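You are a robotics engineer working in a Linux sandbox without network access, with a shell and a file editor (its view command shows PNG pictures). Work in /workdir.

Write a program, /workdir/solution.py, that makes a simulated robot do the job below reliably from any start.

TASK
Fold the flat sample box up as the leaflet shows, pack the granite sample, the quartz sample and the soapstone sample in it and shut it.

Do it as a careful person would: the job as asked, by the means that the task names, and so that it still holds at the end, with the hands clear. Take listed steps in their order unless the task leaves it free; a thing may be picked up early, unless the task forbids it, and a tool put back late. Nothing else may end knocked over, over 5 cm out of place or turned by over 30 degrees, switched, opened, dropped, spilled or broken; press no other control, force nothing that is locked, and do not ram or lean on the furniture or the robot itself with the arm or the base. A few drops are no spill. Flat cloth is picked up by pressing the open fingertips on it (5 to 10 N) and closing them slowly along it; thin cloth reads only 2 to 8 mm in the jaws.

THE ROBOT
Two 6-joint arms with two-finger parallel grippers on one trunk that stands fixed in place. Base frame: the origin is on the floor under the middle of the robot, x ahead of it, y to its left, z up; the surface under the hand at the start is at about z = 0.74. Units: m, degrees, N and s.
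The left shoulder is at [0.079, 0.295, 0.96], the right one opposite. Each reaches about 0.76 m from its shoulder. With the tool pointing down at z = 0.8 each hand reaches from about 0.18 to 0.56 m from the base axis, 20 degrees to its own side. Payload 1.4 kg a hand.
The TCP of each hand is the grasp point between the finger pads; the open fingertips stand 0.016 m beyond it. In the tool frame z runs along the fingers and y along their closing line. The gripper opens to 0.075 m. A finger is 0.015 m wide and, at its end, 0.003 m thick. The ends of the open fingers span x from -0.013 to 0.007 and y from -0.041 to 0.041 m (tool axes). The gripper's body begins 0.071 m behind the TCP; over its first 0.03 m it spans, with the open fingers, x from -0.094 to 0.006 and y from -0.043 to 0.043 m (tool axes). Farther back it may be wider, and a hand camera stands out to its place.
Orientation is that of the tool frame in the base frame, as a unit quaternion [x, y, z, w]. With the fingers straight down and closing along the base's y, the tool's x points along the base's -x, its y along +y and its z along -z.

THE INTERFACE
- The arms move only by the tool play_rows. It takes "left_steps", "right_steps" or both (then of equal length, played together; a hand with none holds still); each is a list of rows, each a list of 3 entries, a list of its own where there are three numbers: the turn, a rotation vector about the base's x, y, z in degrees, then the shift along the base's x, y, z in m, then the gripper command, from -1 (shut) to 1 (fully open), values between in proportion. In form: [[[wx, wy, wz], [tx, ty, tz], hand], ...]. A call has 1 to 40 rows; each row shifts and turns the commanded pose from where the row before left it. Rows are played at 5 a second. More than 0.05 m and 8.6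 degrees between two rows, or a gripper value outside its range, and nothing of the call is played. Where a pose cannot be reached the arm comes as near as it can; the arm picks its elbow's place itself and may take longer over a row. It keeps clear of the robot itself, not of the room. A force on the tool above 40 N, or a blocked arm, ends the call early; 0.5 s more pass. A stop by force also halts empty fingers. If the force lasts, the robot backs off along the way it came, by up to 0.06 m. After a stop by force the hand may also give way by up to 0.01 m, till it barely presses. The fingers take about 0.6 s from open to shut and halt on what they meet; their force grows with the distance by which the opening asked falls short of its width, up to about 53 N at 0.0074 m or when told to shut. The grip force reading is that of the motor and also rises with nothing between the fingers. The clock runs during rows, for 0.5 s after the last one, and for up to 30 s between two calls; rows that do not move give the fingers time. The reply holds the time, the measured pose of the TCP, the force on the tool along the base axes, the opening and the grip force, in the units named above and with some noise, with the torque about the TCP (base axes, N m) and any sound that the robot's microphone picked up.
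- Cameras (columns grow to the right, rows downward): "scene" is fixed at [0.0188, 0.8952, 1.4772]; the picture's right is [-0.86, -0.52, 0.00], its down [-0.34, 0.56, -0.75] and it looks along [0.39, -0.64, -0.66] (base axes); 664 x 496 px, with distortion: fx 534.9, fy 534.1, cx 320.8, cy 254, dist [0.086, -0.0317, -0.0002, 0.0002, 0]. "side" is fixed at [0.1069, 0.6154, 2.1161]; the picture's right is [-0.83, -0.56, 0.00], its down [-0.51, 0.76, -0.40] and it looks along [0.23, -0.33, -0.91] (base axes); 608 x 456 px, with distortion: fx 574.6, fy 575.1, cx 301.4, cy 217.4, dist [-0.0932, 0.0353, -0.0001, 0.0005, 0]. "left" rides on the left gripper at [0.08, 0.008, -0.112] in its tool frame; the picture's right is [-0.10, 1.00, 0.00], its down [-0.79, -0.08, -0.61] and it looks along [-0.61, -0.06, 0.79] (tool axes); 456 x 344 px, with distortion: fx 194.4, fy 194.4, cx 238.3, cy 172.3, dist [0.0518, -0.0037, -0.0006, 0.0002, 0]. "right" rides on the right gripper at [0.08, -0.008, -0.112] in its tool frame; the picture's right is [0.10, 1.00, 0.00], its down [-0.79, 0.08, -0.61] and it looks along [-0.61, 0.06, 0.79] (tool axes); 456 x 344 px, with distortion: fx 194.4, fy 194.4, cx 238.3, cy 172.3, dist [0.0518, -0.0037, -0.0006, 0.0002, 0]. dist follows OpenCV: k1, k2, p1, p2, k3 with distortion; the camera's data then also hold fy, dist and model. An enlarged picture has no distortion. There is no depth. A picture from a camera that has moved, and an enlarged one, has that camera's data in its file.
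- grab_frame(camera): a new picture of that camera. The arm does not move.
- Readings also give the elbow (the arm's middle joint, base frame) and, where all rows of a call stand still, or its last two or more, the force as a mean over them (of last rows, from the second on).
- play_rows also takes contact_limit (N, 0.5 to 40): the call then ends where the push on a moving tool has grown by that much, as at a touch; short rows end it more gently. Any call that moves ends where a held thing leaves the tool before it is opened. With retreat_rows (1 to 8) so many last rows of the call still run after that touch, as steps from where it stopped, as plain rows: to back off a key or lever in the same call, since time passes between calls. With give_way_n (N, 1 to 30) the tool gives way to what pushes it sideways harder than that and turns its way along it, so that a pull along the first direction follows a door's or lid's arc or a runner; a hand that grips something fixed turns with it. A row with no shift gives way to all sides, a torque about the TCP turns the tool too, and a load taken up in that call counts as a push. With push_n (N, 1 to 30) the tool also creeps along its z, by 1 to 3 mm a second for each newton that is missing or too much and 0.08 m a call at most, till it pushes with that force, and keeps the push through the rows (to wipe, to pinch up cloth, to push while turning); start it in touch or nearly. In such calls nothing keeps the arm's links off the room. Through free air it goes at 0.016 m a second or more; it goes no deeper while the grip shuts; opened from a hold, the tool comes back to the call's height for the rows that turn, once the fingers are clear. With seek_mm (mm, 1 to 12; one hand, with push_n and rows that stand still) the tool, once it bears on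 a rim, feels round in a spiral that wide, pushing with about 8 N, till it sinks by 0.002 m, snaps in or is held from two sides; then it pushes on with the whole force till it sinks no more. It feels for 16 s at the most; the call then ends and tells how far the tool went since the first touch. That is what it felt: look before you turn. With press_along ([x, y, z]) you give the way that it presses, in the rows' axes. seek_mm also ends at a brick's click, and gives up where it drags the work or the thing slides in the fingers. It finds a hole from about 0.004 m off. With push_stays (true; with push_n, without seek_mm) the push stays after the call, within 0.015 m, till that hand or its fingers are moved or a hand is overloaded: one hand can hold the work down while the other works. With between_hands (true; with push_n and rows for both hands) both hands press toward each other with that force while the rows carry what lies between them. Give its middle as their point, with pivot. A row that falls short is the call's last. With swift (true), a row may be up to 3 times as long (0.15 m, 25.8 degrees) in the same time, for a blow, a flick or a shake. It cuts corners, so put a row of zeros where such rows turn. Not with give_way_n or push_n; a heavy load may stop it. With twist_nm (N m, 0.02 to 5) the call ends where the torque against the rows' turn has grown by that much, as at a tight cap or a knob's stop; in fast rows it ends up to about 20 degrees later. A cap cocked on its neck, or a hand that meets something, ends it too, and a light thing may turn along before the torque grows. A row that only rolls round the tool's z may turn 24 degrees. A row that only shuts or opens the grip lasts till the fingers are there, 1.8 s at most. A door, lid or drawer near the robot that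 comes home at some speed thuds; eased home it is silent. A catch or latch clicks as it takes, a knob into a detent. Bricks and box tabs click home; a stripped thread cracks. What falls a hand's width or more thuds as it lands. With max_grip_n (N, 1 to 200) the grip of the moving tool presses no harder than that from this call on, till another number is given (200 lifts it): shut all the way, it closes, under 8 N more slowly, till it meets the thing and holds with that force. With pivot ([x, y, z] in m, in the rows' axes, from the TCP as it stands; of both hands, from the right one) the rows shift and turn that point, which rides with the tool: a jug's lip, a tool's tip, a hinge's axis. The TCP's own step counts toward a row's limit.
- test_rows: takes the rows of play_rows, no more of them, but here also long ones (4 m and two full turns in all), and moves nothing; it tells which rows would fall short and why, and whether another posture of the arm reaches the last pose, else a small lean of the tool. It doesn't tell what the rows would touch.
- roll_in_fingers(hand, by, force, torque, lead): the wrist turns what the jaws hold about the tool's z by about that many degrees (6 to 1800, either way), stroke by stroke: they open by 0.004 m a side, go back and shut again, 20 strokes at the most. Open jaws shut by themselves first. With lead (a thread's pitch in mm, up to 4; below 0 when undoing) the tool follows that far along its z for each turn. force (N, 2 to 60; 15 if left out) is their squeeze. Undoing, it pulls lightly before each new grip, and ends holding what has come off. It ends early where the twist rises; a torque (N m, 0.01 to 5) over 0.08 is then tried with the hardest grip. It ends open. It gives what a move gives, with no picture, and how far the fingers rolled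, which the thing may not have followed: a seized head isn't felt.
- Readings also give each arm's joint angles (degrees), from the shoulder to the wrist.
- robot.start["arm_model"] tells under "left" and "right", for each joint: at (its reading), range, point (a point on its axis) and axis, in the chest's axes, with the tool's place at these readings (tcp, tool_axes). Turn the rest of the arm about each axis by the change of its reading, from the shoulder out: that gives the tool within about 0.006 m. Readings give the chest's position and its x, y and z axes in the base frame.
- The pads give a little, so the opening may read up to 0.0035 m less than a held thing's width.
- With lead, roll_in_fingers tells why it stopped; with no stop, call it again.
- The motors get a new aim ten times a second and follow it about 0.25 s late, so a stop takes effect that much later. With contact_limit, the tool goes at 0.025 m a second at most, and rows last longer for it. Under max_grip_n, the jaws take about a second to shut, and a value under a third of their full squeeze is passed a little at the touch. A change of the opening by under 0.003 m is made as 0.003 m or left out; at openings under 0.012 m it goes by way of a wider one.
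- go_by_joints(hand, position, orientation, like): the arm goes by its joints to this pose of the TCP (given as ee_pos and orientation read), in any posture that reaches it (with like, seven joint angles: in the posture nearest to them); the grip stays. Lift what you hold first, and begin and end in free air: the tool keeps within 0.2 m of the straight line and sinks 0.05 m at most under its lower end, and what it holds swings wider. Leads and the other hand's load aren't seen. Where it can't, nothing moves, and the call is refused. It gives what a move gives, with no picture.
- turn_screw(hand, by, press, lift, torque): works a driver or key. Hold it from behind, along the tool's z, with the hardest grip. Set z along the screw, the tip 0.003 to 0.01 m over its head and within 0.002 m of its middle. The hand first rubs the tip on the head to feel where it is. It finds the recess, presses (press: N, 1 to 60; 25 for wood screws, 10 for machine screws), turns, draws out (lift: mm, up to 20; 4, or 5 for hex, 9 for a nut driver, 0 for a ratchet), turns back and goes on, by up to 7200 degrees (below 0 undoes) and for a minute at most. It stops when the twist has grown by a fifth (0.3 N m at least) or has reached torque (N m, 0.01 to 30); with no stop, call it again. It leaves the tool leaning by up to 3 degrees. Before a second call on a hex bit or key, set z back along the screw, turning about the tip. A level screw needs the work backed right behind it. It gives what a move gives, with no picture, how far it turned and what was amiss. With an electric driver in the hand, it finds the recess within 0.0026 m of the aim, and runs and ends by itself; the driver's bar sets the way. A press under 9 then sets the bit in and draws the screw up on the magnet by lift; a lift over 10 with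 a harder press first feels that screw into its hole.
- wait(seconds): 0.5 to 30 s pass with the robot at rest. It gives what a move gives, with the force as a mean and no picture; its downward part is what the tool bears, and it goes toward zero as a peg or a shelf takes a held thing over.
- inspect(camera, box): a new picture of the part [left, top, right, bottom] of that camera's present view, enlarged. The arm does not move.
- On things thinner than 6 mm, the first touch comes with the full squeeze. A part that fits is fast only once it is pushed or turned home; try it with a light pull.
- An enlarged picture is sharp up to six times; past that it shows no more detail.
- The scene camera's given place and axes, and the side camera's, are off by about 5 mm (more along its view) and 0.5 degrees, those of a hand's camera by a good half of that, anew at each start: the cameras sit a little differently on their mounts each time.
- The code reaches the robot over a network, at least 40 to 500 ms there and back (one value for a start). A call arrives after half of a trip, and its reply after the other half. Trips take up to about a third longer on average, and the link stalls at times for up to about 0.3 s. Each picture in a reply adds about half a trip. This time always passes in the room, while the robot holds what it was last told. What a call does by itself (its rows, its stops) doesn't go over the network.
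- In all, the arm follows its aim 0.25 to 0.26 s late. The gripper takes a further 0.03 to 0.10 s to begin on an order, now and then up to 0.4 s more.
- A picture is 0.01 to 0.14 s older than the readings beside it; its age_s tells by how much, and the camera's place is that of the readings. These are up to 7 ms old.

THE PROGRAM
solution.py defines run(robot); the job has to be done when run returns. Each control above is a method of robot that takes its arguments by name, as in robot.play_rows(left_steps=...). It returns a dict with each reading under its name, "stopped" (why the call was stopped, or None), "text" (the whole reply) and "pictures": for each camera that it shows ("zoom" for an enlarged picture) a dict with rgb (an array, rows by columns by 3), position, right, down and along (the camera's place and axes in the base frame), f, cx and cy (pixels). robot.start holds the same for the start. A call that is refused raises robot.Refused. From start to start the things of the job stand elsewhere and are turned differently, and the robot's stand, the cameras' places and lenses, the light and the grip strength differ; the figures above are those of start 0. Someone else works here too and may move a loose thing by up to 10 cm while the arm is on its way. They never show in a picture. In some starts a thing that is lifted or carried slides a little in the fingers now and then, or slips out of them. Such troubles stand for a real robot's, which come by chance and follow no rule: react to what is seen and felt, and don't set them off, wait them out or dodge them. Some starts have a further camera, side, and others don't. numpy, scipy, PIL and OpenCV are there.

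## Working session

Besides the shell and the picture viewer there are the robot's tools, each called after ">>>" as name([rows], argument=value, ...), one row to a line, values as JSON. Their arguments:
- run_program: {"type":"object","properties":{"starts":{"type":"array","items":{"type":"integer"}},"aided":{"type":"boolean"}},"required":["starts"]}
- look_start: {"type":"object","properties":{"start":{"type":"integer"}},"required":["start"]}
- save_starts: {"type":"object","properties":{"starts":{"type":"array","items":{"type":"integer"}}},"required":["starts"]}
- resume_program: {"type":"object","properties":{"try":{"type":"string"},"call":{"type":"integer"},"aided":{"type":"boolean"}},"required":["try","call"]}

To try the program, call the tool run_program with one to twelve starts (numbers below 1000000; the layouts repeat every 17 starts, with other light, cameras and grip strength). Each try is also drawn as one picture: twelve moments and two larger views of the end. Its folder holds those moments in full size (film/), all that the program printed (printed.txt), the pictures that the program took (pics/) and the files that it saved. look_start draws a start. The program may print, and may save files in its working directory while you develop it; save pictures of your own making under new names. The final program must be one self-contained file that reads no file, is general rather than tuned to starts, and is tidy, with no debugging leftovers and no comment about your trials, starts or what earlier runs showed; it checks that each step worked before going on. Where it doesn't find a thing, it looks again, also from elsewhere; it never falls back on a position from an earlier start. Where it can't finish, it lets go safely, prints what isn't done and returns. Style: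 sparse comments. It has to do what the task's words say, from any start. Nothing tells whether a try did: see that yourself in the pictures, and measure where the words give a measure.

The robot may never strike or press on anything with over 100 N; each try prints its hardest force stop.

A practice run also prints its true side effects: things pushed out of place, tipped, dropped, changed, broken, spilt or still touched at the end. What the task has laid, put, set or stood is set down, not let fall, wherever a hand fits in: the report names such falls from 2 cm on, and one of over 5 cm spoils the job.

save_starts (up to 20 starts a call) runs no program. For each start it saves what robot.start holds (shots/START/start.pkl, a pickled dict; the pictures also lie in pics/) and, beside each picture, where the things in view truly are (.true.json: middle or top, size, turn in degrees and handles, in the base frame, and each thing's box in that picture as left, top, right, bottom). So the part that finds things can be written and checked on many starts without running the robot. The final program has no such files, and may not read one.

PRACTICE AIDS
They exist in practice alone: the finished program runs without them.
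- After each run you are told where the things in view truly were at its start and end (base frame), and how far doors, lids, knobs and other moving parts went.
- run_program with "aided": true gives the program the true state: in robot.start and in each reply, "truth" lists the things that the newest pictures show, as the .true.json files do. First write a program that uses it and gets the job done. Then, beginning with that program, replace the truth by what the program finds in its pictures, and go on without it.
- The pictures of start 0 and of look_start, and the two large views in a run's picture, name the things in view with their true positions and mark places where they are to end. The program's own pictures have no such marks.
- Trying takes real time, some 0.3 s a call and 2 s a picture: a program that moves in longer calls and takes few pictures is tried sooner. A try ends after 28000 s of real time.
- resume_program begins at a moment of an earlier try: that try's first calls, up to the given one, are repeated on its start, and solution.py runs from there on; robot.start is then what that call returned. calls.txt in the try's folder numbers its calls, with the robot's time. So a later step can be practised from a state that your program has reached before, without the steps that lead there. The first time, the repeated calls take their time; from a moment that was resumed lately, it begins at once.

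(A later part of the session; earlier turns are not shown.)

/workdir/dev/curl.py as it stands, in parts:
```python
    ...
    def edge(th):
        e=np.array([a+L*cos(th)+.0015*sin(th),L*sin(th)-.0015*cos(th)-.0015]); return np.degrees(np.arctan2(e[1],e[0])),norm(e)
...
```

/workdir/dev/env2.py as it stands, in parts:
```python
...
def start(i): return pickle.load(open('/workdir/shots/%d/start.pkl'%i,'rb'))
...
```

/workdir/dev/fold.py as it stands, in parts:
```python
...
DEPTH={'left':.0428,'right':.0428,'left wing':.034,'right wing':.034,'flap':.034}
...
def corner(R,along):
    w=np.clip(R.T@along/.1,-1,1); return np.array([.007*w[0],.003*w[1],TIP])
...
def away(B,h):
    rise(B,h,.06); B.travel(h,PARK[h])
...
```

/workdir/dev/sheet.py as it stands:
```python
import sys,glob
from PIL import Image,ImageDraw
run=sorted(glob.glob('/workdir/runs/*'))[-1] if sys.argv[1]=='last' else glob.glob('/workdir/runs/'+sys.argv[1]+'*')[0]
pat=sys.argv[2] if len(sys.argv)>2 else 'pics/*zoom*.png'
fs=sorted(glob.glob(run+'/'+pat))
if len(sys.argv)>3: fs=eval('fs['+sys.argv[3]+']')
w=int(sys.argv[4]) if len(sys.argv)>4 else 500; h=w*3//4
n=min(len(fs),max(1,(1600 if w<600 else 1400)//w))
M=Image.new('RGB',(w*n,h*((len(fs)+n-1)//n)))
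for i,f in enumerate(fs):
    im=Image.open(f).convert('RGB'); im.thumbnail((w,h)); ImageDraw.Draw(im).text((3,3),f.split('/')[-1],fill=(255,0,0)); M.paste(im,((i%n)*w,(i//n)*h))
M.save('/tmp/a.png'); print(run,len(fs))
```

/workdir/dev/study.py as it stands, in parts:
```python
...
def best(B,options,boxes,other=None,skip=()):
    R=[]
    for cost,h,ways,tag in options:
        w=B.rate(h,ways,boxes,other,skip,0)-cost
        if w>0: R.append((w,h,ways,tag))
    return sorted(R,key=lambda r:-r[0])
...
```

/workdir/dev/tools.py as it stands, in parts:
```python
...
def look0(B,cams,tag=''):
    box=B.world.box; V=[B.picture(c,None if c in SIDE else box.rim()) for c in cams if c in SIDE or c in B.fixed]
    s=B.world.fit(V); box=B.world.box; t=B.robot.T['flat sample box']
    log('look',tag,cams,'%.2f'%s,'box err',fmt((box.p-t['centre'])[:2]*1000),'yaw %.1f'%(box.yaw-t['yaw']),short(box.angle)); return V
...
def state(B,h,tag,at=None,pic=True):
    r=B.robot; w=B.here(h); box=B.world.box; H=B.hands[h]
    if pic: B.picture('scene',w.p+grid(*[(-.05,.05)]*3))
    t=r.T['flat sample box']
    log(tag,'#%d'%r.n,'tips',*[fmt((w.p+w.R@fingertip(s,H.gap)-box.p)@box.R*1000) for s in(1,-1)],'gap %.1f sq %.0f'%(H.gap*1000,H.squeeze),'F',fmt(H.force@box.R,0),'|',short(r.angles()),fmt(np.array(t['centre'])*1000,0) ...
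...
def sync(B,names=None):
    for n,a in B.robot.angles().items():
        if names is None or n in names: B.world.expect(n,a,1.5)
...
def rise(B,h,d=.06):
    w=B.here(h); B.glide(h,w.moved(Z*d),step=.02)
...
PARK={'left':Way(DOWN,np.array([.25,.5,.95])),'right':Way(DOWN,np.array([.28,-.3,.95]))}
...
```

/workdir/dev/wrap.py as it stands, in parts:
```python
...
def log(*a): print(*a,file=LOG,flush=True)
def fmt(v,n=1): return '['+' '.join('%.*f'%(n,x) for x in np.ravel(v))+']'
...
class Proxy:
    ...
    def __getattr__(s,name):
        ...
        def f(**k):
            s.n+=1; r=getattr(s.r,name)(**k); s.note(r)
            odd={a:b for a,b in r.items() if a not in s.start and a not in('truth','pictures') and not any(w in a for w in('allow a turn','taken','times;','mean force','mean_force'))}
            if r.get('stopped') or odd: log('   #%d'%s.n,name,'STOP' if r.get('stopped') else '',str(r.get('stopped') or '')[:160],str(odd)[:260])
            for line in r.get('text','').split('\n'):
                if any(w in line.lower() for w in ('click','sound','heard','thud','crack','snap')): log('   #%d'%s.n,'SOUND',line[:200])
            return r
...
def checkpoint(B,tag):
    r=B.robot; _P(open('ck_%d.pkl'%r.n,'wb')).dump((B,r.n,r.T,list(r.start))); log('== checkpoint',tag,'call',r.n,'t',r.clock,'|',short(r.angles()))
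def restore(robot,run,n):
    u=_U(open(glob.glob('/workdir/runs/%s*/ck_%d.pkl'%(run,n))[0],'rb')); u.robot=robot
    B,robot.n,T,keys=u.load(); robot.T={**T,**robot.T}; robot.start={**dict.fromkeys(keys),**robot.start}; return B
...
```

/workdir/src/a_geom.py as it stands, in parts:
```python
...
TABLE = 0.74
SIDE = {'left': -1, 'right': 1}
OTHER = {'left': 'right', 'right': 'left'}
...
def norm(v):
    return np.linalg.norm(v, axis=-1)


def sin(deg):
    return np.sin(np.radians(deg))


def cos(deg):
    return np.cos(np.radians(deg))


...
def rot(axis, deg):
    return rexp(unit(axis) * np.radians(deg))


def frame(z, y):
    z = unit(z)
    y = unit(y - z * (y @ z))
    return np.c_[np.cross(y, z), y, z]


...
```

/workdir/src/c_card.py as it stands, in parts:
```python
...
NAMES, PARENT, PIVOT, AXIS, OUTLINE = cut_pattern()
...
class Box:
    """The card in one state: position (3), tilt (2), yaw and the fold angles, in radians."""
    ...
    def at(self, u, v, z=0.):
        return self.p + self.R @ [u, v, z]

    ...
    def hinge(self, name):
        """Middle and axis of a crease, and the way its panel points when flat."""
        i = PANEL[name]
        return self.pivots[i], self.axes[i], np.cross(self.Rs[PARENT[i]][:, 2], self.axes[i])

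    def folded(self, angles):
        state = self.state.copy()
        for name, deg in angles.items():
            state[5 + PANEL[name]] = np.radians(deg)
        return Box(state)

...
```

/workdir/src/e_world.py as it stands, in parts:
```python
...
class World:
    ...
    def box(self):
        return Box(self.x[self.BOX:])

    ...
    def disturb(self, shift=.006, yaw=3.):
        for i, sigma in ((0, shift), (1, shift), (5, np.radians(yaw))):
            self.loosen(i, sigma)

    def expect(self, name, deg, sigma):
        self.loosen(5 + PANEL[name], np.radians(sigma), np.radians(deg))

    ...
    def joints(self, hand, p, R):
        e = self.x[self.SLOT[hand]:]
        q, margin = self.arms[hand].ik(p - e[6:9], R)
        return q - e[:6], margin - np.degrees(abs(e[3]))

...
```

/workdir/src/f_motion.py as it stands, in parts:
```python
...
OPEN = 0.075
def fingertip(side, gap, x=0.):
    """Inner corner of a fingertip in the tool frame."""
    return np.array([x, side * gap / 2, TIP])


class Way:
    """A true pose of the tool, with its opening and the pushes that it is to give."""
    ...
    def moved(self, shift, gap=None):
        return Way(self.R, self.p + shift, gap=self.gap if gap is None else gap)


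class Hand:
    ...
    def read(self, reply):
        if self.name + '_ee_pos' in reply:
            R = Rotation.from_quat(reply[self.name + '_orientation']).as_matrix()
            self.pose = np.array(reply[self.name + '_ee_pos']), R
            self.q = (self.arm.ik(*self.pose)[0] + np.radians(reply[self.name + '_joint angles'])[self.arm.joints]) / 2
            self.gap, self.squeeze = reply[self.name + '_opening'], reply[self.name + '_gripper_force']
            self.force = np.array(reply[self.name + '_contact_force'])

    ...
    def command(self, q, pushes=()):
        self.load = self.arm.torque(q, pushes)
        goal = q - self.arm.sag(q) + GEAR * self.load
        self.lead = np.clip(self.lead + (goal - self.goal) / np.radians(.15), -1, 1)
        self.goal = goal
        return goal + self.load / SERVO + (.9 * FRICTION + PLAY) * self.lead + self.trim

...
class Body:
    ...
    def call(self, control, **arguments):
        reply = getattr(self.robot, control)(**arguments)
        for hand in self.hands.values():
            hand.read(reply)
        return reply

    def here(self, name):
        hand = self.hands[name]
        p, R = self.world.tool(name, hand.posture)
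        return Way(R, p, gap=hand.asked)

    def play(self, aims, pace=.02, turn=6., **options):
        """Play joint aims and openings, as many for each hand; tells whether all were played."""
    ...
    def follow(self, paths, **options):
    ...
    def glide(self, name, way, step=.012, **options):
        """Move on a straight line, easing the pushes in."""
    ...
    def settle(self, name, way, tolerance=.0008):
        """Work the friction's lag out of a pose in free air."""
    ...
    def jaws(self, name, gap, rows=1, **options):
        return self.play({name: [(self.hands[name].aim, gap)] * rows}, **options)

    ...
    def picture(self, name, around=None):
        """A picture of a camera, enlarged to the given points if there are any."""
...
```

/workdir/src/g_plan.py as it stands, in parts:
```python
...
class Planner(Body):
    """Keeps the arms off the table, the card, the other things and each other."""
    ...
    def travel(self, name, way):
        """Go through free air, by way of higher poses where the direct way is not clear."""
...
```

```bash
cd /workdir; cat > dev/pack0.py <<'EOF'
def stone_way(c,yaw,k,tilt,gap,push=0):
    y=k*np.array([cos(yaw),sin(yaw),0]); R=rot(y,tilt)@frame(-Z,y)
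    return Way(R,c-Z*.006,at=corner(R,-Z)*[1,0,1],gap=gap,pushes=[(0*Z,-Z*push)])
def carry(B,h,c0,y0,c1,yaws,tag):
    W=B.world; O=[]
    for k,tilt,y1 in itertools.product((1,-1),(0,15,-15,28,-28),yaws):
        m=min(W.joints(h,w.p+Z*dz,w.R)[1] for w in(stone_way(c0,y0,k,tilt,0),stone_way(c1,y1,k,tilt,0)) for dz in(0,.07)); O.append((min(m,12)-abs(tilt)/6,k,tilt,y1))
    m,k,tilt,y1=max(O); log(tag,h,'margin %.1f'%m,k,tilt,y1)
    if m<0: return None
    w=stone_way(c0,y0,k,tilt,.064); B.travel(h,w.moved(Z*.07)); look0(B,[h,'scene']); B.settle(h,w.moved(Z*.025),.0015); B.glide(h,w); B.jaws(h,0); H=B.hands[h]; log('gap',H.gap,H.squeeze)
    a=stone_way(c0+Z*.07,y0,k,tilt,0,-2.3); B.glide(h,a); b=stone_way(c1+Z*.07,y1,k,tilt,0,-2.3); q0,q1=[W.joints(h,w.p,w.R)[0] for w in(a,b)]
    B.play({h:[(H.command(q0+(q1-q0)*t,a.pushes),0) for t in np.linspace(0,1,int(abs(q1-q0).max()/.08)+2)[1:]]},pace=.03); look0(B,[h,'scene'])
    B.settle(h,stone_way(c1+Z*.03,y1,k,tilt,0,-2.3),.0015); B.glide(h,stone_way(c1,y1,k,tilt,0,-2.3),pace=.01); B.follow({h:[stone_way(c1,y1,k,tilt,0,3)]}); state(B,h,'down',pic=False)
    B.jaws(h,.049); B.follow({h:[stone_way(c1,y1,k,tilt,.049)]}); rise(B,h,.07); return y1
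def pack0(B):
    r=B.robot
    for n,u in(('granite',0),('quartz',.054),('soapstone',-.054)):
        t=r.T[n+' sample']; c,y=np.array(t['centre']),t['yaw']; box=B.world.box; goal=box.at(u,.008,.013); ys=(box.yaw,box.yaw+180)
        if carry(B,'left',c,y,goal,ys,n) is None:
            B.travel('left',PARK['left']); mid=box.at(.02,.235,.013); y=carry(B,'right',c,y,mid,range(0,360,30),n); B.travel('right',PARK['right'])
            log(r.T[n+' sample']['centre'],mid); carry(B,'left',mid,y,goal,ys,n)
        B.picture('left'); t=r.T[n+' sample']; log(n,fmt((np.array(t['centre'])-box.p)@box.R*1000),t['yaw'],t['tilt'])
EOF
cat dev/fold.py dev/pack0.py - <<'EOF' | ./mk.sh
def run(robot):
    robot=Proxy(robot); B=restore(robot,'049',382); W=B.world; sync(B)
    try:
        pack0(B); B.travel('left',PARK['left']); look0(B,['scene','side']); checkpoint(B,'packed')
    except Exception: log(traceback.format_exc())
EOF
```

```text
(no output)
```

>>> resume_program(try="049_start5", call=382, aided=true)

```text
start 5: the program ran to its end; ended at 736 s after 94 calls; force stops 0; side effects: none; picture: runs/050_start5/film.png
truly, at the start (base frame, m): flat sample box middle [0.427, 0.203, 0.741], turned -82.0 degrees; granite sample middle [0.448, -0.008, 0.764], turned -106.0 degrees; flat sample box inside top [0.429, 0.203, 0.743], turned -82.0 degrees; quartz sample middle [0.424, -0.082, 0.764], turned -111.0 degrees; soapstone sample middle [0.4, -0.157, 0.764], turned -107.0 degrees; stone sample board middle [0.424, -0.082, 0.747], turned -108.0 degrees; flat sample box wall top middle [0.3, 0.186, 0.741], turned to -0.0 degrees (shut 90.0, open 0.0); flat sample box inner wall middle [0.276, 0.182, 0.741], turned to 0.0 degrees (shut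 90.0, open 0.0); flat sample box front wall middle [0.325, 0.189, 0.741], turned to -0.0 degrees (shut 90.0, open 0.0); flat sample box right front ear middle [0.339, 0.072, 0.741], turned to -0.0 degrees (shut 90.0, open 0.0); flat sample box right side middle [0.443, 0.086, 0.741], turned to 0.0 degrees (shut 90.0, open 0.0); flat sample box left front ear middle [0.307, 0.306, 0.741], turned to -0.0 degrees (shut 90.0, open 0.0); flat sample box left side middle [0.411, 0.32, 0.741], turned to 0.0 degrees (shut 90.0, open 0.0); flat sample box back wall middle [0.53, 0.217, 0.741], turned to -0.0 degrees (shut 90.0, open 0.0); flat sample box right back ear middle [0.545, 0.1, 0.741], turned to 0.0 degrees (shut 90.0, open 0.0); flat sample box left back ear middle [0.513, 0.334, 0.741], turned to 0.0 degrees (shut 90.0, open 0.0)
truly, at the end (base frame, m): flat sample box middle [0.397, 0.368, 0.741], turned -174.0 degrees; granite sample middle [0.396, 0.355, 0.753], turned 6.0 degrees; flat sample box inside top [0.397, 0.366, 0.743], turned -174.0 degrees; quartz sample middle [0.342, 0.348, 0.753], turned 6.0 degrees; soapstone sample middle [0.45, 0.365, 0.753], turned 6.0 degrees; flat sample box wall top middle [0.389, 0.446, 0.784], turned to 92.3 degrees (shut 90.0, open 0.0); flat sample box front wall middle [0.389, 0.45, 0.763], turned to 89.3 degrees (shut 90.0, open 0.0); flat sample box inner wall middle [0.389, 0.442, 0.763], turned to 86.7 degrees (shut 90.0, open 0.0); flat sample box right side middle [0.301, 0.359, 0.763], turned to 89.3 degrees (shut 90.0, open 0.0); flat sample box right back ear middle [0.333, 0.281, 0.763], turned to 86.2 degrees (shut 90.0, open 0.0); stone sample board middle [0.422, -0.083, 0.747], turned -107.0 degrees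; flat sample box left side middle [0.492, 0.378, 0.763], turned to 91.8 degrees (shut 90.0, open 0.0); flat sample box back wall middle [0.407, 0.265, 0.741], turned to 0.0 degrees (shut 90.0, open 0.0); flat sample box left back ear middle [0.476, 0.296, 0.762], turned to 87.9 degrees (shut 90.0, open 0.0); flat sample box right lid wing middle [0.309, 0.154, 0.742], turned to 1.5 degrees (shut 90.0, open 0.0); flat sample box lid middle [0.417, 0.168, 0.742], turned to -0.0 degrees (shut 90.0, open 0.0)
truly, parts that move: flat sample box wall top turns from 90 (shut) to 0 (open) degrees: -0 at the start, -0 to 92.3 on the way, 92.3 at the end; flat sample box inner wall turns from 90 (shut) to 0 (open) degrees: 0 at the start, 0 to 86.7 on the way, 86.7 at the end; flat sample box front wall turns from 90 (shut) to 0 (open) degrees: -0 at the start, -0 to 89.3 on the way, 89.3 at the end; flat sample box right front ear turns from 90 (shut) to 0 (open) degrees: -0 at the start, -0 to 89.5 on the way, 89.5 at the end; flat sample box right side turns from 90 (shut) to 0 (open) degrees: 0 at the start, 0 to 89.5 on the way, 89.3 at the end; flat sample box left front ear turns from 90 (shut) to 0 (open) degrees: -0 at the start, -0 to -0 on the way, -0 at the end; flat sample box left side turns from 90 (shut) to 0 (open) degrees: 0 at the start, 0 to 91.8 on the way, 91.8 at the end; flat sample box back wall turns from 90 (shut) to 0 (open) degrees: -0 at the start, -0.7 to 0.6 on the way, 0 at the end
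```

```bash
cd /workdir; ./lg 200 | tail -40
```

```text
granite left margin 9.5 -1 -15 5.202778898944359
look  ['left', 'scene'] 0.59 box err [0.3 -0.3] yaw -0.8 front=90 top=92 inner=87 left=91 lfe=90 lbe=87 right=92 rfe=89 rbe=87
gap 0.0417 55.4
look  ['left', 'scene'] 0.50 box err [0.2 -0.2] yaw -0.8 front=90 top=92 inner=87 back=-1 lid=1 left=91 lfe=90 lbe=87 right=92 rfe=89 rbe=87
down #401 tips [23.0 0.9 7.4] [-18.7 1.3 7.2] gap 41.7 sq 55 F [1 2 6] | front=89 top=92 inner=87 left=92 lfe=90 lbe=88 right=90 rfe=90 rbe=86 rw=2 [397 368 741] -174.0 0
granite [4.5 12.7 13.0] 5.0 0
quartz left margin 7.3 -1 -28 5.241473250411616
look  ['left', 'scene'] 0.60 box err [0.1 -0.3] yaw -0.7 front=90 top=92 inner=87 back=-1 lid=1 left=91 lfe=90 lbe=87 right=92 rfe=89 rbe=87
gap 0.0417 55.0
look  ['left', 'scene'] 0.49 box err [0.0 -0.4] yaw -0.7 front=91 top=92 inner=87 back=-1 lid=1 left=91 lfe=90 lbe=87 lw=1 right=92 rfe=89 rbe=87
down #424 tips [76.1 3.4 8.3] [34.4 3.5 8.1] gap 41.7 sq 56 F [2 1 4] | front=89 top=92 inner=87 left=92 lfe=90 lbe=88 right=90 rfe=90 rbe=86 rw=2 [397 368 741] -174.0 0
quartz [56.7 14.6 13.0] 6.0 0
soapstone left margin -4.2 -1 -28 5.281181483792494
soapstone right margin 7.3 -1 -28 330
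look  ['right', 'scene'] 0.52 box err [-0.1 -0.4] yaw -0.7 front=91 top=92 inner=87 back=-1 lid=1 left=91 lfe=90 lbe=87 lw=1 right=92 rfe=89 rbe=87
gap 0.0413 54.7
look  ['right', 'scene'] 0.52 box err [-0.1 -0.6] yaw -0.8 front=91 top=92 inner=87 back=-1 lid=2 left=91 lfe=90 lbe=87 right=92 rfe=89 rbe=87
down #448 tips [32.9 215.0 15.9] [-0.8 238.8 15.9] gap 41.3 sq 55 F [-1 -1 6] | front=89 top=92 inner=87 left=92 lfe=90 lbe=88 right=89 rfe=90 rbe=86 rw=2 [397 368 741] -174.0 0
[0.396, 0.131, 0.753] [0.3987 0.1318 0.753 ]
soapstone left margin 12.0 1 0 5.281181483792494
look  ['left', 'scene'] 0.61 box err [-0.2 -0.6] yaw -0.8 front=91 top=91 inner=87 back=-1 lid=2 left=91 lfe=90 lbe=87 lw=1 right=92 rfe=89 rbe=87
gap 0.0417 55.0
look  ['left', 'scene'] 0.52 box err [-0.3 -0.5] yaw -0.8 front=91 top=91 inner=87 back=-1 lid=2 left=90 lfe=90 lbe=87 lw=1 right=92 rfe=89 rbe=87
down #469 tips [-74.3 8.0 5.8] [-32.6 8.0 5.9] gap 41.7 sq 55 F [0 1 5] | front=89 top=92 inner=87 left=92 lfe=90 lbe=88 right=89 rfe=90 rbe=86 rw=2 [397 368 741] -174.0 0
soapstone [-52.5 7.5 13.0] 6.0 0
look  ['scene', 'side'] 0.62 box err [-0.3 -0.4] yaw -0.7 front=91 top=91 inner=87 back=-1 lid=2 left=90 lfe=89 lbe=87 lw=1 right=92 rfe=89 rbe=87
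== checkpoint packed call 476 t 734.9 | front=89 top=92 inner=87 left=92 lfe=90 lbe=88 right=89 rfe=90 rbe=86 rw=2
```

```bash
cd /workdir; cat > dev/crease.py <<'EOF'
def reach_of(name): return OPEN-.006-DEPTH[name]
def chord(name,th):
    L=DEPTH[name]; e=np.array([reach_of(name)+L*cos(th)+.0015*sin(th),L*sin(th)-.0015*cos(th)-.0015]); return np.degrees(np.arctan2(e[1],e[0])),norm(e)
def lever_way(box,name,stance,tau,gap,up=0,N=0,T=0*Z,ask=None,seat=0,P=0):
    along,skew,k=stance; piv,ax,out=box.hinge(name)
    R=rot(ax,tau)@rot(out,skew)@frame(-Z,k*out); x=.007*np.sign(-R[2,0])*min(1,abs(skew)/3)
    inner,outer=fingertip(-k,gap,x),fingertip(k,gap,x)
    return Way(R,piv+ax*along-out*reach_of(name)+Z*(.0015+up),at=inner+[0,-k*.003*np.clip(tau/5,0,1),0],gap=gap if ask is None else ask,pushes=[(inner,-Z*N-T),(outer,T-Z*seat-out*P)])
def crease_plan(B,name):
    box=B.world.box; bs=[box.folded({name:a}) for a in(0,90,160)]; O=[]
    for h,s in itertools.product(SIDE,itertools.product((0,.025,-.025),(0,12,-12,24,-24,34,-34),(1,-1))):
        O.append((abs(s[1])/100+abs(s[0])*3,h,[lever_way(box,name,s,-2.3,OPEN),lever_way(box,name,s,46,.045),lever_way(box,name,s,46,.005)],s))
    h,_,s=best(B,O,bs); return h,s
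def crease(B,name,last=0.,hold=2):
    W=B.world; robot=B.robot; h,s=crease_plan(B,name); H=B.hands[h]; away(B,OTHER[h]) if B.here(OTHER[h]).p[2]<.9 else 0
    way=lambda *a,**k: lever_way(box,name,s,*a,**k); edge=lambda th: chord(name,th); box=W.box; ax=box.hinge(name)[1]; lift=lambda th,T=6: rot(ax,th)@Z*T
    B.travel(h,way(-2.3,OPEN,.06)); W.disturb(); look0(B,[h]); box=W.box
    B.glide(h,way(-2.3,OPEN,.015)); look0(B,[h]); box=W.box
    B.settle(h,way(-2.3,OPEN,.004))
    B.follow({h:[way(-2.3,OPEN,0,3,seat=3),way(-2.3,OPEN,0,16,seat=8)]},pace=.01); rest=0
    for attempt in range(4):
        g0=edge(rest)[0]+2.3; B.jaws(h,0,max_grip_n=13); seen=[(H.gap,H.squeeze)]; th=rest
        while th<36:
            ths=th+np.arange(1.5,10,1.5); B.follow({h:[way(edge(t)[0]-g0,edge(t)[1]*cos(g0),0,25,lift(t,6*min(1,(t-rest)/4)),0,P=8*min(1,(t-rest)/6)) for t in ths]},pace=.01); seen.append((H.gap,H.squeeze))
            if H.gap<seen[0][0]-(edge(rest)[1]-edge(ths[-1])[1])-.007: break
            th=ths[-1]
        state(B,h,'top'); B.follow({h:[way(edge(th)[0]-g0,OPEN,0,18)]},max_grip_n=200)
        B.follow({h:[way(t,OPEN,0,12) for t in np.linspace(edge(th)[0]-g0,-2.3,4)[1:]]+[way(-2.3,OPEN,0,16,seat=6)]})
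        state(B,h,'%s got %d %s'%(name,th,' '.join('%.1f/%.0f'%(g*1000,q) for g,q in seen)))
        if th>=30: break
    rest=14; checkpoint(B,'pried %s %s %s'%(name,h,s)); g0=edge(rest)[0]+2.3; ways=[]
    for t in np.arange(rest,100,3):
        tau=min(edge(t)[0]-g0,46); gap=edge(t)[1]*cos(edge(t)[0]-tau)
        ways.append(way(tau,gap,0,25,lift(t,6*min(1,(t-rest)/20)),gap-.002,P=8*min(1,(t-rest)/15)))
    B.follow({h:ways[:12]},pace=.01); state(B,h,'mid'); B.follow({h:ways[12:]},pace=.01); state(B,h,'up')
    B.follow({h:[way(46,g,0,25,lift(100),P=7) for g in np.arange(gap,last,-.003).tolist()+[last]]},pace=.01); state(B,h,'shut')
    B.call('wait',seconds=hold)
    B.follow({h:[way(46,g,0,18,lift(100,3),P=2) for g in(.02,.03,.04,.05)]+[way(t,.065,0,n) for t,n in ((35,12),(25,6),(12,2),(5,0))]}); H.trim*=0
    rise(B,h); W.disturb(); W.expect(name,88,8); look0(B,[h,'scene']); state(B,h,'end'); checkpoint(B,name)
EOF
cat dev/fold.py dev/crease.py - <<'EOF' | ./mk.sh
def run(robot):
    robot=Proxy(robot); B=restore(robot,'050',476); W=B.world; sync(B)
    try:
        for n in('left wing','right wing','flap'): crease_plan(B,n)
        crease(B,'left wing'); crease(B,'right wing')
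    except Exception: log(traceback.format_exc())
EOF
```

```text
(no output)
```

>>> resume_program(try="050_start5", call=476, aided=true)

```text
start 5: the program ran to its end; ended at 868 s after 69 calls; force stops 3, the hardest at 46 N; side effects: none; picture: runs/051_start5/film.png
truly, at the start (base frame, m): flat sample box middle [0.427, 0.203, 0.741], turned -82.0 degrees; granite sample middle [0.448, -0.008, 0.764], turned -106.0 degrees; flat sample box inside top [0.429, 0.203, 0.743], turned -82.0 degrees; quartz sample middle [0.424, -0.082, 0.764], turned -111.0 degrees; soapstone sample middle [0.4, -0.157, 0.764], turned -107.0 degrees; stone sample board middle [0.424, -0.082, 0.747], turned -108.0 degrees; flat sample box wall top middle [0.3, 0.186, 0.741], turned to -0.0 degrees (shut 90.0, open 0.0); flat sample box inner wall middle [0.276, 0.182, 0.741], turned to 0.0 degrees (shut 90.0, open 0.0); flat sample box front wall middle [0.325, 0.189, 0.741], turned to -0.0 degrees (shut 90.0, open 0.0); flat sample box right front ear middle [0.339, 0.072, 0.741], turned to -0.0 degrees (shut 90.0, open 0.0); flat sample box right side middle [0.443, 0.086, 0.741], turned to 0.0 degrees (shut 90.0, open 0.0); flat sample box left front ear middle [0.307, 0.306, 0.741], turned to -0.0 degrees (shut 90.0, open 0.0); flat sample box left side middle [0.411, 0.32, 0.741], turned to 0.0 degrees (shut 90.0, open 0.0); flat sample box back wall middle [0.53, 0.217, 0.741], turned to -0.0 degrees (shut 90.0, open 0.0); flat sample box right back ear middle [0.545, 0.1, 0.741], turned to 0.0 degrees (shut 90.0, open 0.0); flat sample box left back ear middle [0.513, 0.334, 0.741], turned to 0.0 degrees (shut 90.0, open 0.0)
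truly, at the end (base frame, m): flat sample box middle [0.399, 0.369, 0.741], turned -173.0 degrees; granite sample middle [0.398, 0.356, 0.753], turned 7.0 degrees; flat sample box inside top [0.399, 0.367, 0.743], turned -173.0 degrees; quartz sample middle [0.344, 0.347, 0.753], turned 7.0 degrees; soapstone sample middle [0.451, 0.366, 0.753], turned 7.0 degrees; flat sample box right lid wing middle [0.315, 0.153, 0.742], turned to 0.2 degrees (shut 90.0, open 0.0); flat sample box lid middle [0.422, 0.169, 0.741], turned to -0.0 degrees (shut 90.0, open 0.0); flat sample box right back ear middle [0.336, 0.281, 0.763], turned to 86.2 degrees (shut 90.0, open 0.0); flat sample box lid flap middle [0.433, 0.076, 0.742], turned to 0.1 degrees (shut 90.0, open 0.0); flat sample box back wall middle [0.411, 0.266, 0.741], turned to 0.0 degrees (shut 90.0, open 0.0); flat sample box left lid wing middle [0.513, 0.176, 0.758], turned to 92.1 degrees (shut 90.0, open 0.0); flat sample box right side middle [0.303, 0.358, 0.763], turned to 89.4 degrees (shut 90.0, open 0.0); flat sample box left back ear middle [0.479, 0.298, 0.762], turned to 87.9 degrees (shut 90.0, open 0.0); stone sample board middle [0.422, -0.083, 0.747], turned -107.0 degrees; flat sample box left side middle [0.494, 0.379, 0.763], turned to 91.7 degrees (shut 90.0, open 0.0); flat sample box inner wall middle [0.391, 0.443, 0.763], turned to 86.8 degrees (shut 90.0, open 0.0)
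truly, parts that move: flat sample box wall top turns from 90 (shut) to 0 (open) degrees: -0 at the start, -0 to 92.3 on the way, 92.3 at the end; flat sample box inner wall turns from 90 (shut) to 0 (open) degrees: 0 at the start, 0 to 86.8 on the way, 86.8 at the end; flat sample box front wall turns from 90 (shut) to 0 (open) degrees: -0 at the start, -0 to 89.3 on the way, 89.3 at the end; flat sample box right front ear turns from 90 (shut) to 0 (open) degrees: -0 at the start, -0 to -0 on the way, -0 at the end; flat sample box right side turns from 90 (shut) to 0 (open) degrees: 0 at the start, 0 to 89.5 on the way, 89.4 at the end; flat sample box left front ear turns from 90 (shut) to 0 (open) degrees: -0 at the start, -0 to -0 on the way, -0 at the end; flat sample box left side turns from 90 (shut) to 0 (open) degrees: 0 at the start, 0 to 91.8 on the way, 91.7 at the end; flat sample box back wall turns from 90 (shut) to 0 (open) degrees: -0 at the start, -0 to 0.4 on the way, 0 at the end
```

```bash
cd /workdir; ./lg 330 | sed 's/front=[0-9]* top=[0-9]* inner=[0-9]* //; s/[lr][fb]e=[0-9]* //g' | tail -40
```

```text
   #508 play_rows STOP stopped in row 18 (left hand): the arm was blocked; the commanded pose is now the measured one {'stops so far': 1, 'stopped in row 18 (left hand)': 'the arm was blocked; the commanded pose is now the measured one'}
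shut #509 tips [-70.4 209.2 19.2] [-69.4 209.3 17.8] gap 1.7 sq 54 F [3 -2 8] | left=92 lw=147 right=89 rw=1 [399 367 741] -173.0 0
   #510 wait   {'stops so far': 1}
   #511 play_rows   {'stops so far': 1}
   #512 play_rows   {'stops so far': 1}
look  ['left', 'scene'] 0.58 box err [-0.7 -1.5] yaw -0.4 left=89 lw=90 right=92 rw=2
end #515 tips [-105.2 210.9 32.9] [-41.0 206.1 39.0] gap 64.6 sq 0 F [0 1 -2] | left=92 lw=92 right=89 rw=1 [398 367 741] -174.0 0
== checkpoint left wing call 515 t 812.4 | left=92 lw=92 right=89 rw=1
best 0.20 left (-0.025, 34, -1)
   #516 play_rows   {'stops so far': 1}
look  ['left'] 0.86 box err [-1.4 0.7] yaw -0.6 flap=-1 left=89 lw=90 right=92 rw=2
   #518 play_rows   {'stops so far': 1}
look  ['left'] 0.88 box err [-0.8 0.2] yaw -0.6 flap=-1 left=89 lw=90 right=92 rw=2
   #520 play_rows   {'stops so far': 1}
   #521 play_rows   {'stops so far': 1}
   #522 play_rows   {'stops so far': 1}
   #523 play_rows   {'stops so far': 1}
   #524 play_rows STOP stopped in row 5 (left hand): the force on the tool passed its limit at 44 N (the readings are from after the stop); the commanded pose is now the measured one {'stops so far': '2, the hardest at 44 N', 'stopped in row 5 (left hand)': 'the force on the tool passed its limit at 44 N (the readings are from a
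   #525 play_rows   {'stops so far': '2, the hardest at 44 N'}
   #526 play_rows   {'stops so far': '2, the hardest at 44 N'}
   #527 play_rows   {'stops so far': '2, the hardest at 44 N'}
   #528 play_rows   {'stops so far': '2, the hardest at 44 N'}
   #529 play_rows   {'stops so far': '2, the hardest at 44 N'}
top #530 tips [117.9 240.5 9.9] [117.9 240.5 9.9] gap 0.0 sq 0 F [8 4 21] | left=92 lw=92 right=89 [398 367 741] -174.0 0
   #531 play_rows   {'stops so far': '2, the hardest at 44 N'}
   #532 play_rows STOP stopped in row 7 (left hand): the force on the tool passed its limit at 45 N (the readings are from after the stop); the commanded pose is now the measured one {'stops so far': '3, the hardest at 45 N', 'stopped in row 7 (left hand)': 'the force on the tool passed its limit at 45 N (the readings are from a
right wing got 36 0.8/0 0.1/0 0.0/0 0.0/0 0.0/0 #533 tips [120.3 241.5 8.9] [193.0 239.8 26.3] gap 74.7 sq 0 F [0 0 3] | left=92 lw=92 right=89 [398 367 741] -174.0 0
== checkpoint pried right wing left (-0.025, 34, -1) call 533 t 846.1 | left=92 lw=92 right=89 rbe=86
   #534 play_rows STOP stopped in row 10 (left hand): the force on the tool passed its limit at 46 N (the readings are from after the stop); the commanded pose is now the measured one {'stops so far': '4, the hardest at 46 N', 'stopped in row 10 (left hand)': 'the force on the tool passed its limit at 46 N (the readings are from
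mid #535 tips [124.1 244.2 8.4] [190.1 241.2 24.2] gap 67.9 sq 0 F [0 1 4] | left=92 lw=92 right=89 [398 367 741] -174.0 0
   #536 play_rows   {'stops so far': '4, the hardest at 46 N'}
up #537 tips [88.7 231.7 10.7] [117.7 234.3 41.6] gap 42.5 sq 0 F [13 2 27] | left=92 lw=92 right=89 [398 368 742] -173.0 0
   #538 play_rows STOP stopped in row 8 (left hand): the arm was blocked (hand on something outside); the commanded pose is now the measured one {'stops so far': '5, the hardest at 46 N', 'stopped in row 8 (left hand)': 'the arm was blocked (hand on something outside); the commanded pose is now the measured one'}
shut #539 tips [87.2 232.4 9.4] [103.4 233.9 31.3] gap 27.3 sq 0 F [-2 1 -1] | left=92 lw=92 right=89 [397 368 741] -174.0 0
   #540 wait   {'stops so far': '5, the hardest at 46 N'}
   #541 play_rows   {'stops so far': '5, the hardest at 46 N'}
   #542 play_rows   {'stops so far': '5, the hardest at 46 N'}
look  ['left', 'scene'] 0.48 box err [0.2 -2.3] yaw -0.8 left=89 lw=90 right=92 rw=87
end #545 tips [87.6 228.1 59.9] [152.2 227.3 69.4] gap 65.3 sq 0 F [1 0 -2] | left=92 lw=92 right=89 [399 369 741] -173.0 0
== checkpoint right wing call 545 t 867.4 | left=92 lw=92 right=89 rbe=86
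```

```bash
cd /workdir; sed -i "s/for w in('allow a turn','taken'/for w in('stops so far','stopped','allow a turn','taken'/" dev/wrap.py; cat > lg <<'EOF'
#!/bin/bash
sed 's/np.float64//g; s/; the commanded pose is now the measured one//; s/ (the readings are from after the stop)//' $(ls -d /workdir/runs/* | tail -1)/log.txt | grep -v "play_rows   {'stops so far" | if [ -n "$2" ]; then sed 's/front=[0-9]* top=[0-9]* inner=[0-9]* //; s/[lr][fb]e=[0-9]* *//g'; else cat; fi | cut -c1-${1:-230}
EOF
./lg 200 s | head -18; python3 dev/sheet.py last 'pics/*zoom*.png' '0:' 400
```

```text
best 1.00 left (0, 0, 1)
best 0.20 left (0, 12, 1)
best 0.44 left (-0.025, 0, -1)
best 1.00 left (0, 0, 1)
look  ['left'] 0.95 box err [0.3 -1.2] yaw -0.6 left=92 right=89 rw=2
look  ['left'] 0.93 box err [-0.1 -0.9] yaw -0.6 left=92 right=89 rw=2
top #491 tips [-98.8 212.3 20.7] [-62.8 212.5 12.0] gap 37.1 sq 0 F [-6 1 26] | left=92 lw=9 right=89 rw=1 [398 368 742] -174.0 0
left wing got 27 70.5/11 69.9/8 69.2/12 68.0/15 37.1/0 #494 tips [-135.6 210.9 7.3] [-61.0 210.7 9.2] gap 74.6 sq 0 F [-1 2 26] | left=92 lw=9 right=89 rw=1 [398 368 741] -174.0 0
top #500 tips [-126.7 212.9 30.3] [-65.1 213.0 12.5] gap 64.1 sq 12 F [-7 0 26] | left=92 lw=45 right=89 rw=1 [398 368 742] -174.0 0
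left wing got 36 69.6/15 68.8/11 67.7/14 66.0/14 64.1/12 #503 tips [-139.0 211.5 8.7] [-64.1 211.2 9.7] gap 74.9 sq 0 F [3 0 26] | left=92 lw=20 right=89 rw=1 [398 368 741] -174.0 0
== checkpoint pried left wing left (0, 0, 1) call 503 t 788.3 | left=92 lw=20 right=89 rw=1
mid #505 tips [-125.0 212.6 27.9] [-66.3 212.8 12.4] gap 60.8 sq 1 F [-8 -0 26] | left=92 lw=53 right=89 rw=1 [398 368 742] -174.0 0
up #507 tips [-99.2 214.0 38.6] [-66.8 214.9 11.3] gap 42.3 sq 0 F [-7 -2 24] | left=92 lw=100 right=89 rw=1 [398 368 741] -174.0 0
   #508 play_rows STOP stopped in row 18 (left hand): the arm was blocked {'stops so far': 1, 'stopped in row 18 (left hand)': 'the arm was blocked; the commanded pose is now the measured one'}
shut #509 tips [-70.4 209.2 19.2] [-69.4 209.3 17.8] gap 1.7 sq 54 F [3 -2 8] | left=92 lw=147 right=89 rw=1 [399 367 741] -173.0 0
   #510 wait   {'stops so far': 1}
look  ['left', 'scene'] 0.58 box err [-0.7 -1.5] yaw -0.4 left=89 lw=90 right=92 rw=2
end #515 tips [-105.2 210.9 32.9] [-41.0 206.1 39.0] gap 64.6 sq 0 F [0 1 -2] | left=92 lw=92 right=89 rw=1 [398 367 741] -174.0 0
/workdir/runs/051_start5 17
```

View /tmp/a.png

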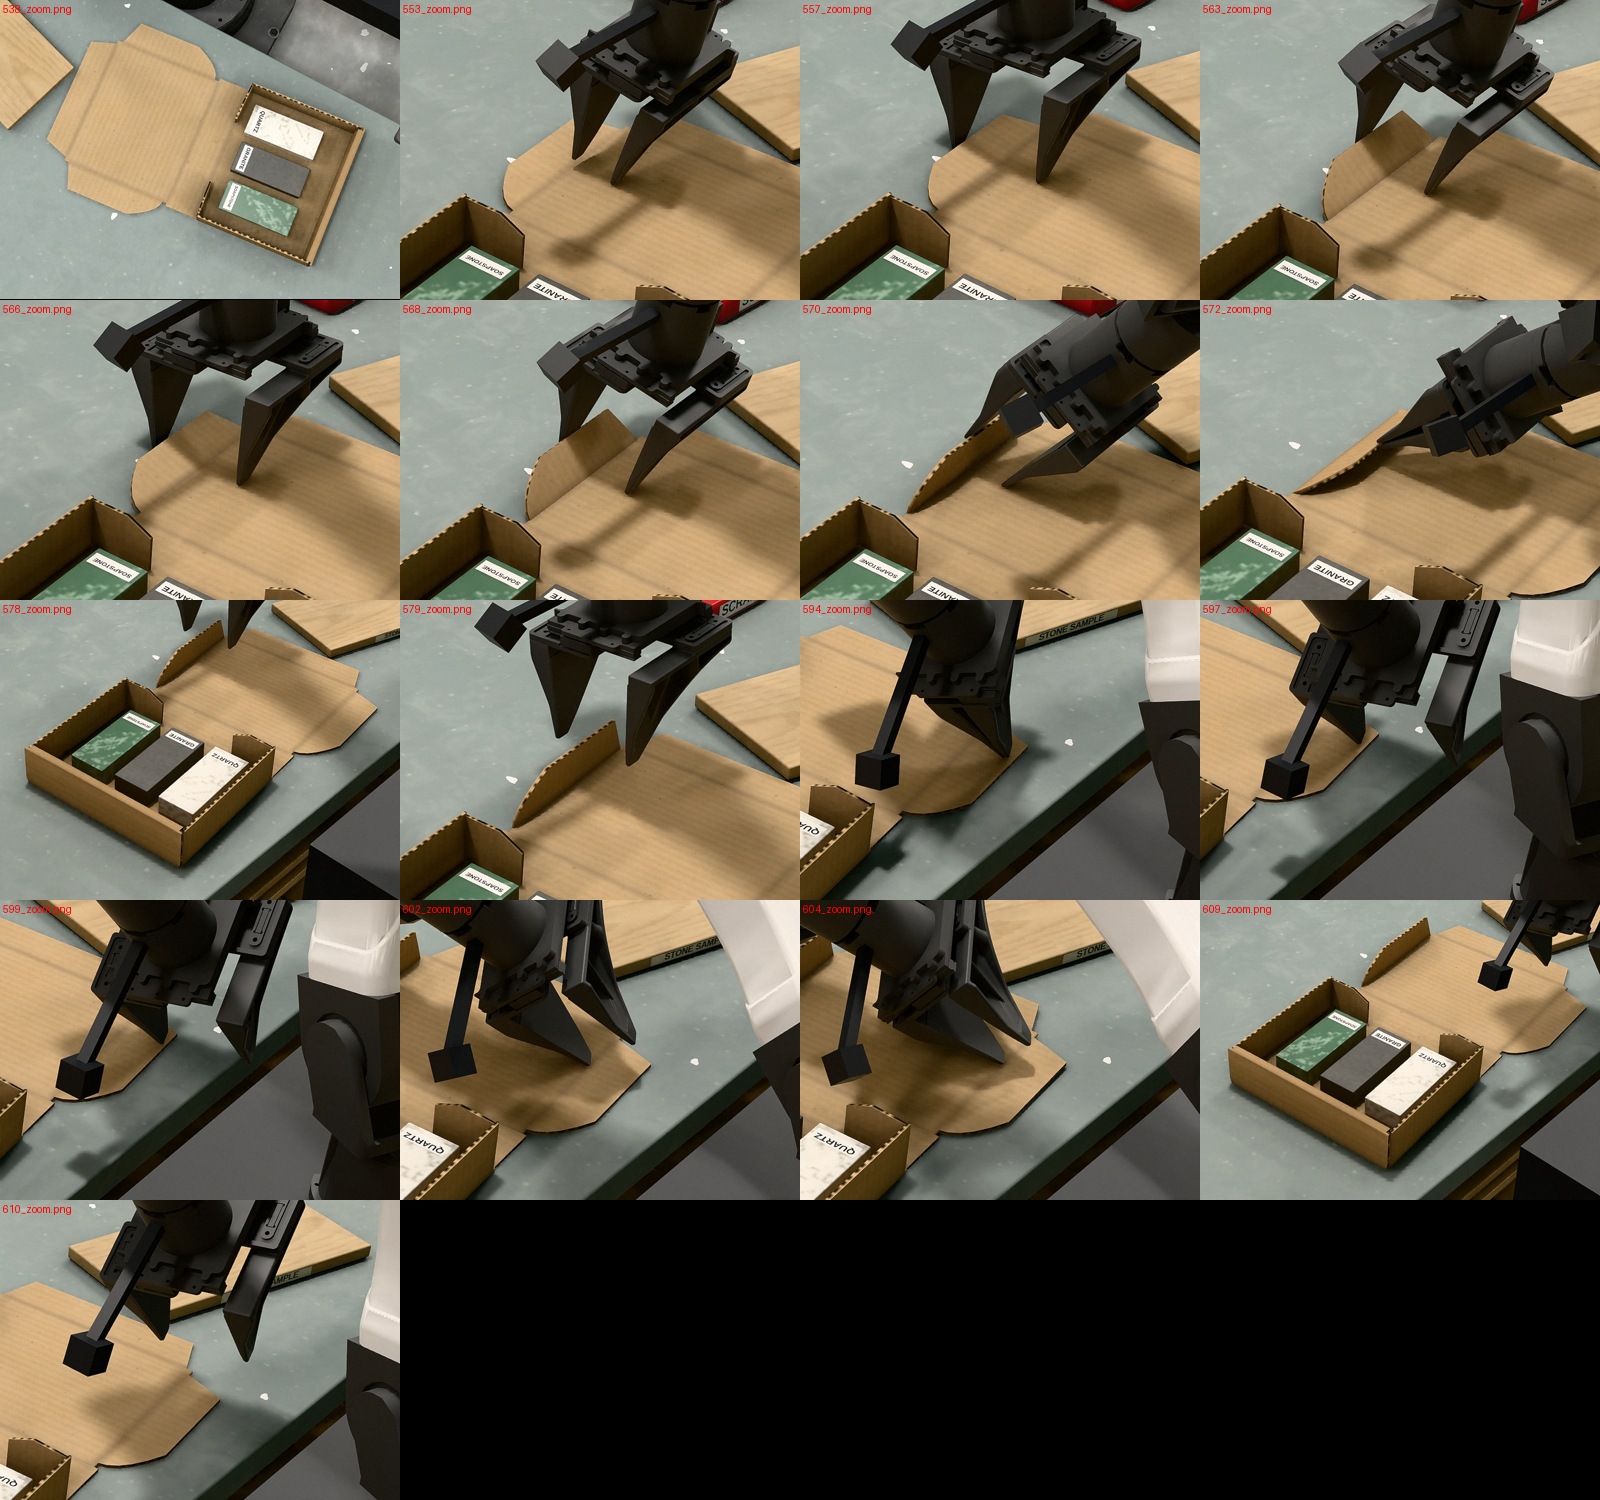

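```bash
cd /workdir; cat > dev/off.py <<'EOF'
exec(open('/workdir/dev/env2.py').read())
for f in('wrap','tools','fold','crease'): exec(open('/workdir/dev/%s.py'%f).read())
log=lambda *a: None
class Fake:
    def __init__(s,i): s.start=start(i); s.Refused=Exception
class NoRoom:
    def distance(s,P): return np.full(len(P),1.)
B=Planner(Fake(5)); B.room=NoRoom(); W=B.world
def mk(x,y,yaw,ang={}):
    s=np.zeros(5+len(NAMES)); s[:3]=x,y,TABLE; s[5]=np.radians(yaw); return Box(s).folded(ang)
TRAY={n:90 for n in NAMES if 'ear' in n or n in('left','right','front','top','inner')}
EOF
cat > /tmp/m.py <<'EOF'
exec(open('/workdir/dev/off.py').read())
for yaw in(-200,-180,-165,-150,-135,-120,-90):
    print('yaw',yaw,'lid centre y=.12 .17 .22 .27; cells: left wing, right wing, flap (margin L/R hand)')
    for x in(.38,.43,.48,.53):
        row=[]
        for y in(.12,.17,.22,.27):
            b=mk(0,0,yaw); box=mk(x-b.v[0]*.2,y-b.v[1]*.2,yaw,TRAY); c=[]
            for name in('left wing','right wing','flap'):
                m=[max(min(W.joints(h,w.p,w.R)[1] for w in(lever_way(box,name,s,-2.3,OPEN),lever_way(box,name,s,46,.045),lever_way(box,name,s,46,.005))) for s in itertools.product((0,.025,-.025),(0,),(1,-1))) for h in SIDE]
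                c.append('%3.0f/%-3.0f'%(max(m[0],-9),max(m[1],-9)))
            row.append(''.join(c))
        print('x %.2f '%x+' | '.join(row))
EOF
OMP_NUM_THREADS=1 python3 /tmp/m.py
```

```text
yaw -200 lid centre y=.12 .17 .22 .27; cells: left wing, right wing, flap (margin L/R hand)
x 0.38  22/-9  -4/-9  34/-9  |  26/-9   0/-9  38/-9  |  27/-9   4/-9  37/-9  |  28/-9   8/-9  33/-9 
x 0.43   9/-9  -9/-9  27/-9  |  15/-9  -9/-9  29/-9  |  19/-9  -8/-9  28/-9  |  23/-9  -3/-9  24/-9 
x 0.48  -9/-9  -9/-9  17/-9  |  -9/-9  -9/-9  18/-9  |   3/-9  -9/-9  17/-9  |  10/-9  -9/-9  12/-9 
x 0.53  -9/-9  -9/-9  -9/-9  |  -9/-9  -9/-9  -9/-9  |  -9/-9  -9/-9  -9/-9  |  -9/-9  -9/-9  -9/-9 
yaw -180 lid centre y=.12 .17 .22 .27; cells: left wing, right wing, flap (margin L/R hand)
x 0.38  22/-9  -0/-9  29/-9  |  26/-9   5/-9  35/-9  |  27/-9   6/-9  38/-9  |  27/-9   6/-9  41/-9 
x 0.43  13/-9  -9/-9  21/-9  |  19/-9  -7/-9  27/-9  |  21/-9  -6/-9  31/-9  |  21/-9  -6/-9  34/-9 
x 0.48  -9/-9  -9/-9   9/-9  |   1/-9  -9/-9  17/-9  |   4/-9  -9/-9  22/-9  |   4/-9  -9/-9  25/-9 
x 0.53  -9/-9  -9/-9  -9/-9  |  -9/-9  -9/-9  -9/-9  |  -9/-9  -9/-9   8/-9  |  -9/-9  -9/-9  13/-9 
yaw -165 lid centre y=.12 .17 .22 .27; cells: left wing, right wing, flap (margin L/R hand)
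x 0.38  24/-9   4/-9  27/-9  |  27/-9   6/-9  32/-9  |  29/-9   7/-9  36/-9  |  29/-9  10/-9  39/-9 
x 0.43  11/-9  -9/-9  18/-9  |  16/-9  -7/-9  23/-9  |  19/-9   0/-9  28/-9  |  20/-9  -1/-9  31/-9 
x 0.48   0/-9  -9/-9   0/-9  |   7/-9  -9/-9  12/-9  |  12/-9  -9/-9  17/-9  |  11/-9  -9/-9  21/-9 
x 0.53  -9/-9  -9/-9  -9/-9  |  -9/-9  -9/-9  -9/-9  |  -9/-9  -9/-9  -9/-9  |  -9/-9  -9/-9   5/-9 
yaw -150 lid centre y=.12 .17 .22 .27; cells: left wing, right wing, flap (margin L/R hand)
x 0.38  26/-9  14/-9  25/-9  |  29/-9  14/-9  30/-9  |  31/-9  12/-9  34/-9  |  31/-9  11/-9  36/-9 
x 0.43  15/-9  -1/-9  15/-9  |  19/-9   0/-9  21/-9  |  21/-9  -0/-9  25/-9  |  21/-9  -1/-9  28/-9 
x 0.48  -9/-9  -9/-9   1/-9  |  -1/-9  -9/-9   6/-9  |   4/-9  -9/-9  13/-9  |   5/-9  -8/-9  17/-9 
x 0.53  -9/-9  -9/-9  -9/-9  |  -8/-9  -9/-9  -8/-9  |  -1/-9  -9/-9  -9/-9  |  -6/-9  -9/-9  -9/-9 
yaw -135 lid centre y=.12 .17 .22 .27; cells: left wing, right wing, flap (margin L/R hand)
x 0.38  30/-9  27/-9  24/-9  |  32/-9  24/-9  29/-9  |  33/-9  21/-9  30/-9  |  33/-9  17/-9  32/-9 
x 0.43  20/-9  14/-9  19/-9  |  23/-9  12/-9  19/-9  |  24/-9  10/-9  23/-9  |  24/-9   6/-9  25/-9 
x 0.48   4/-9  -9/-9   5/-9  |   8/-9  -9/-9  11/-9  |  10/-9  -9/-9   9/-9  |  10/-9  -9/-9  13/-9 
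x 0.53  -9/-9  -9/-9  -9/-9  |  -9/-9  -9/-9  -9/-9  |  -9/-9  -9/-9   3/-9  |  -9/-9  -9/-9  -4/-9 
yaw -120 lid centre y=.12 .17 .22 .27; cells: left wing, right wing, flap (margin L/R hand)
x 0.38  34/-9  33/-9  25/-9  |  36/-9  34/-9  28/-9  |  36/-9  33/-9  29/-9  |  36/-9  27/-9  30/-9 
x 0.43  25/-9  24/-9  14/-9  |  27/-9  25/-9  21/-9  |  27/-9  23/-9  22/-9  |  27/-9  17/-9  24/-9 
x 0.48  13/-9  10/-9  -9/-9  |  15/-9  12/-9   7/-9  |  16/-9   9/-9  14/-9  |  15/-9   3/-9  13/-9 
x 0.53  -9/-9  -9/-9  -9/-9  |  -9/-9  -9/-9  -9/-9  |  -9/-9  -9/-9  -9/-9  |  -9/-9  -9/-9   0/-9 
yaw -90 lid centre y=.12 .17 .22 .27; cells: left wing, right wing, flap (margin L/R hand)
x 0.38  15/-9  27/-9  25/-9  |  25/-9  32/-9  29/-9  |  35/-9  37/-9  29/-9  |  39/-9  40/-9  23/-9 
x 0.43   7/-9  18/-9  14/-9  |  18/-9  24/-9  20/-9  |  27/-9  29/-9  24/-9  |  31/-9  32/-9  24/-9 
x 0.48  -9/-9   3/-9   6/-9  |   7/-9  13/-9   9/-9  |  17/-9  19/-9  11/-9  |  22/-9  23/-9  11/-9 
x 0.53  -9/-9  -9/-9  -9/-9  |  -9/-9  -9/-9  -9/-9  |  -9/-9   3/-9  -9/-9  |   8/-9  10/-9  -9/-9 
```

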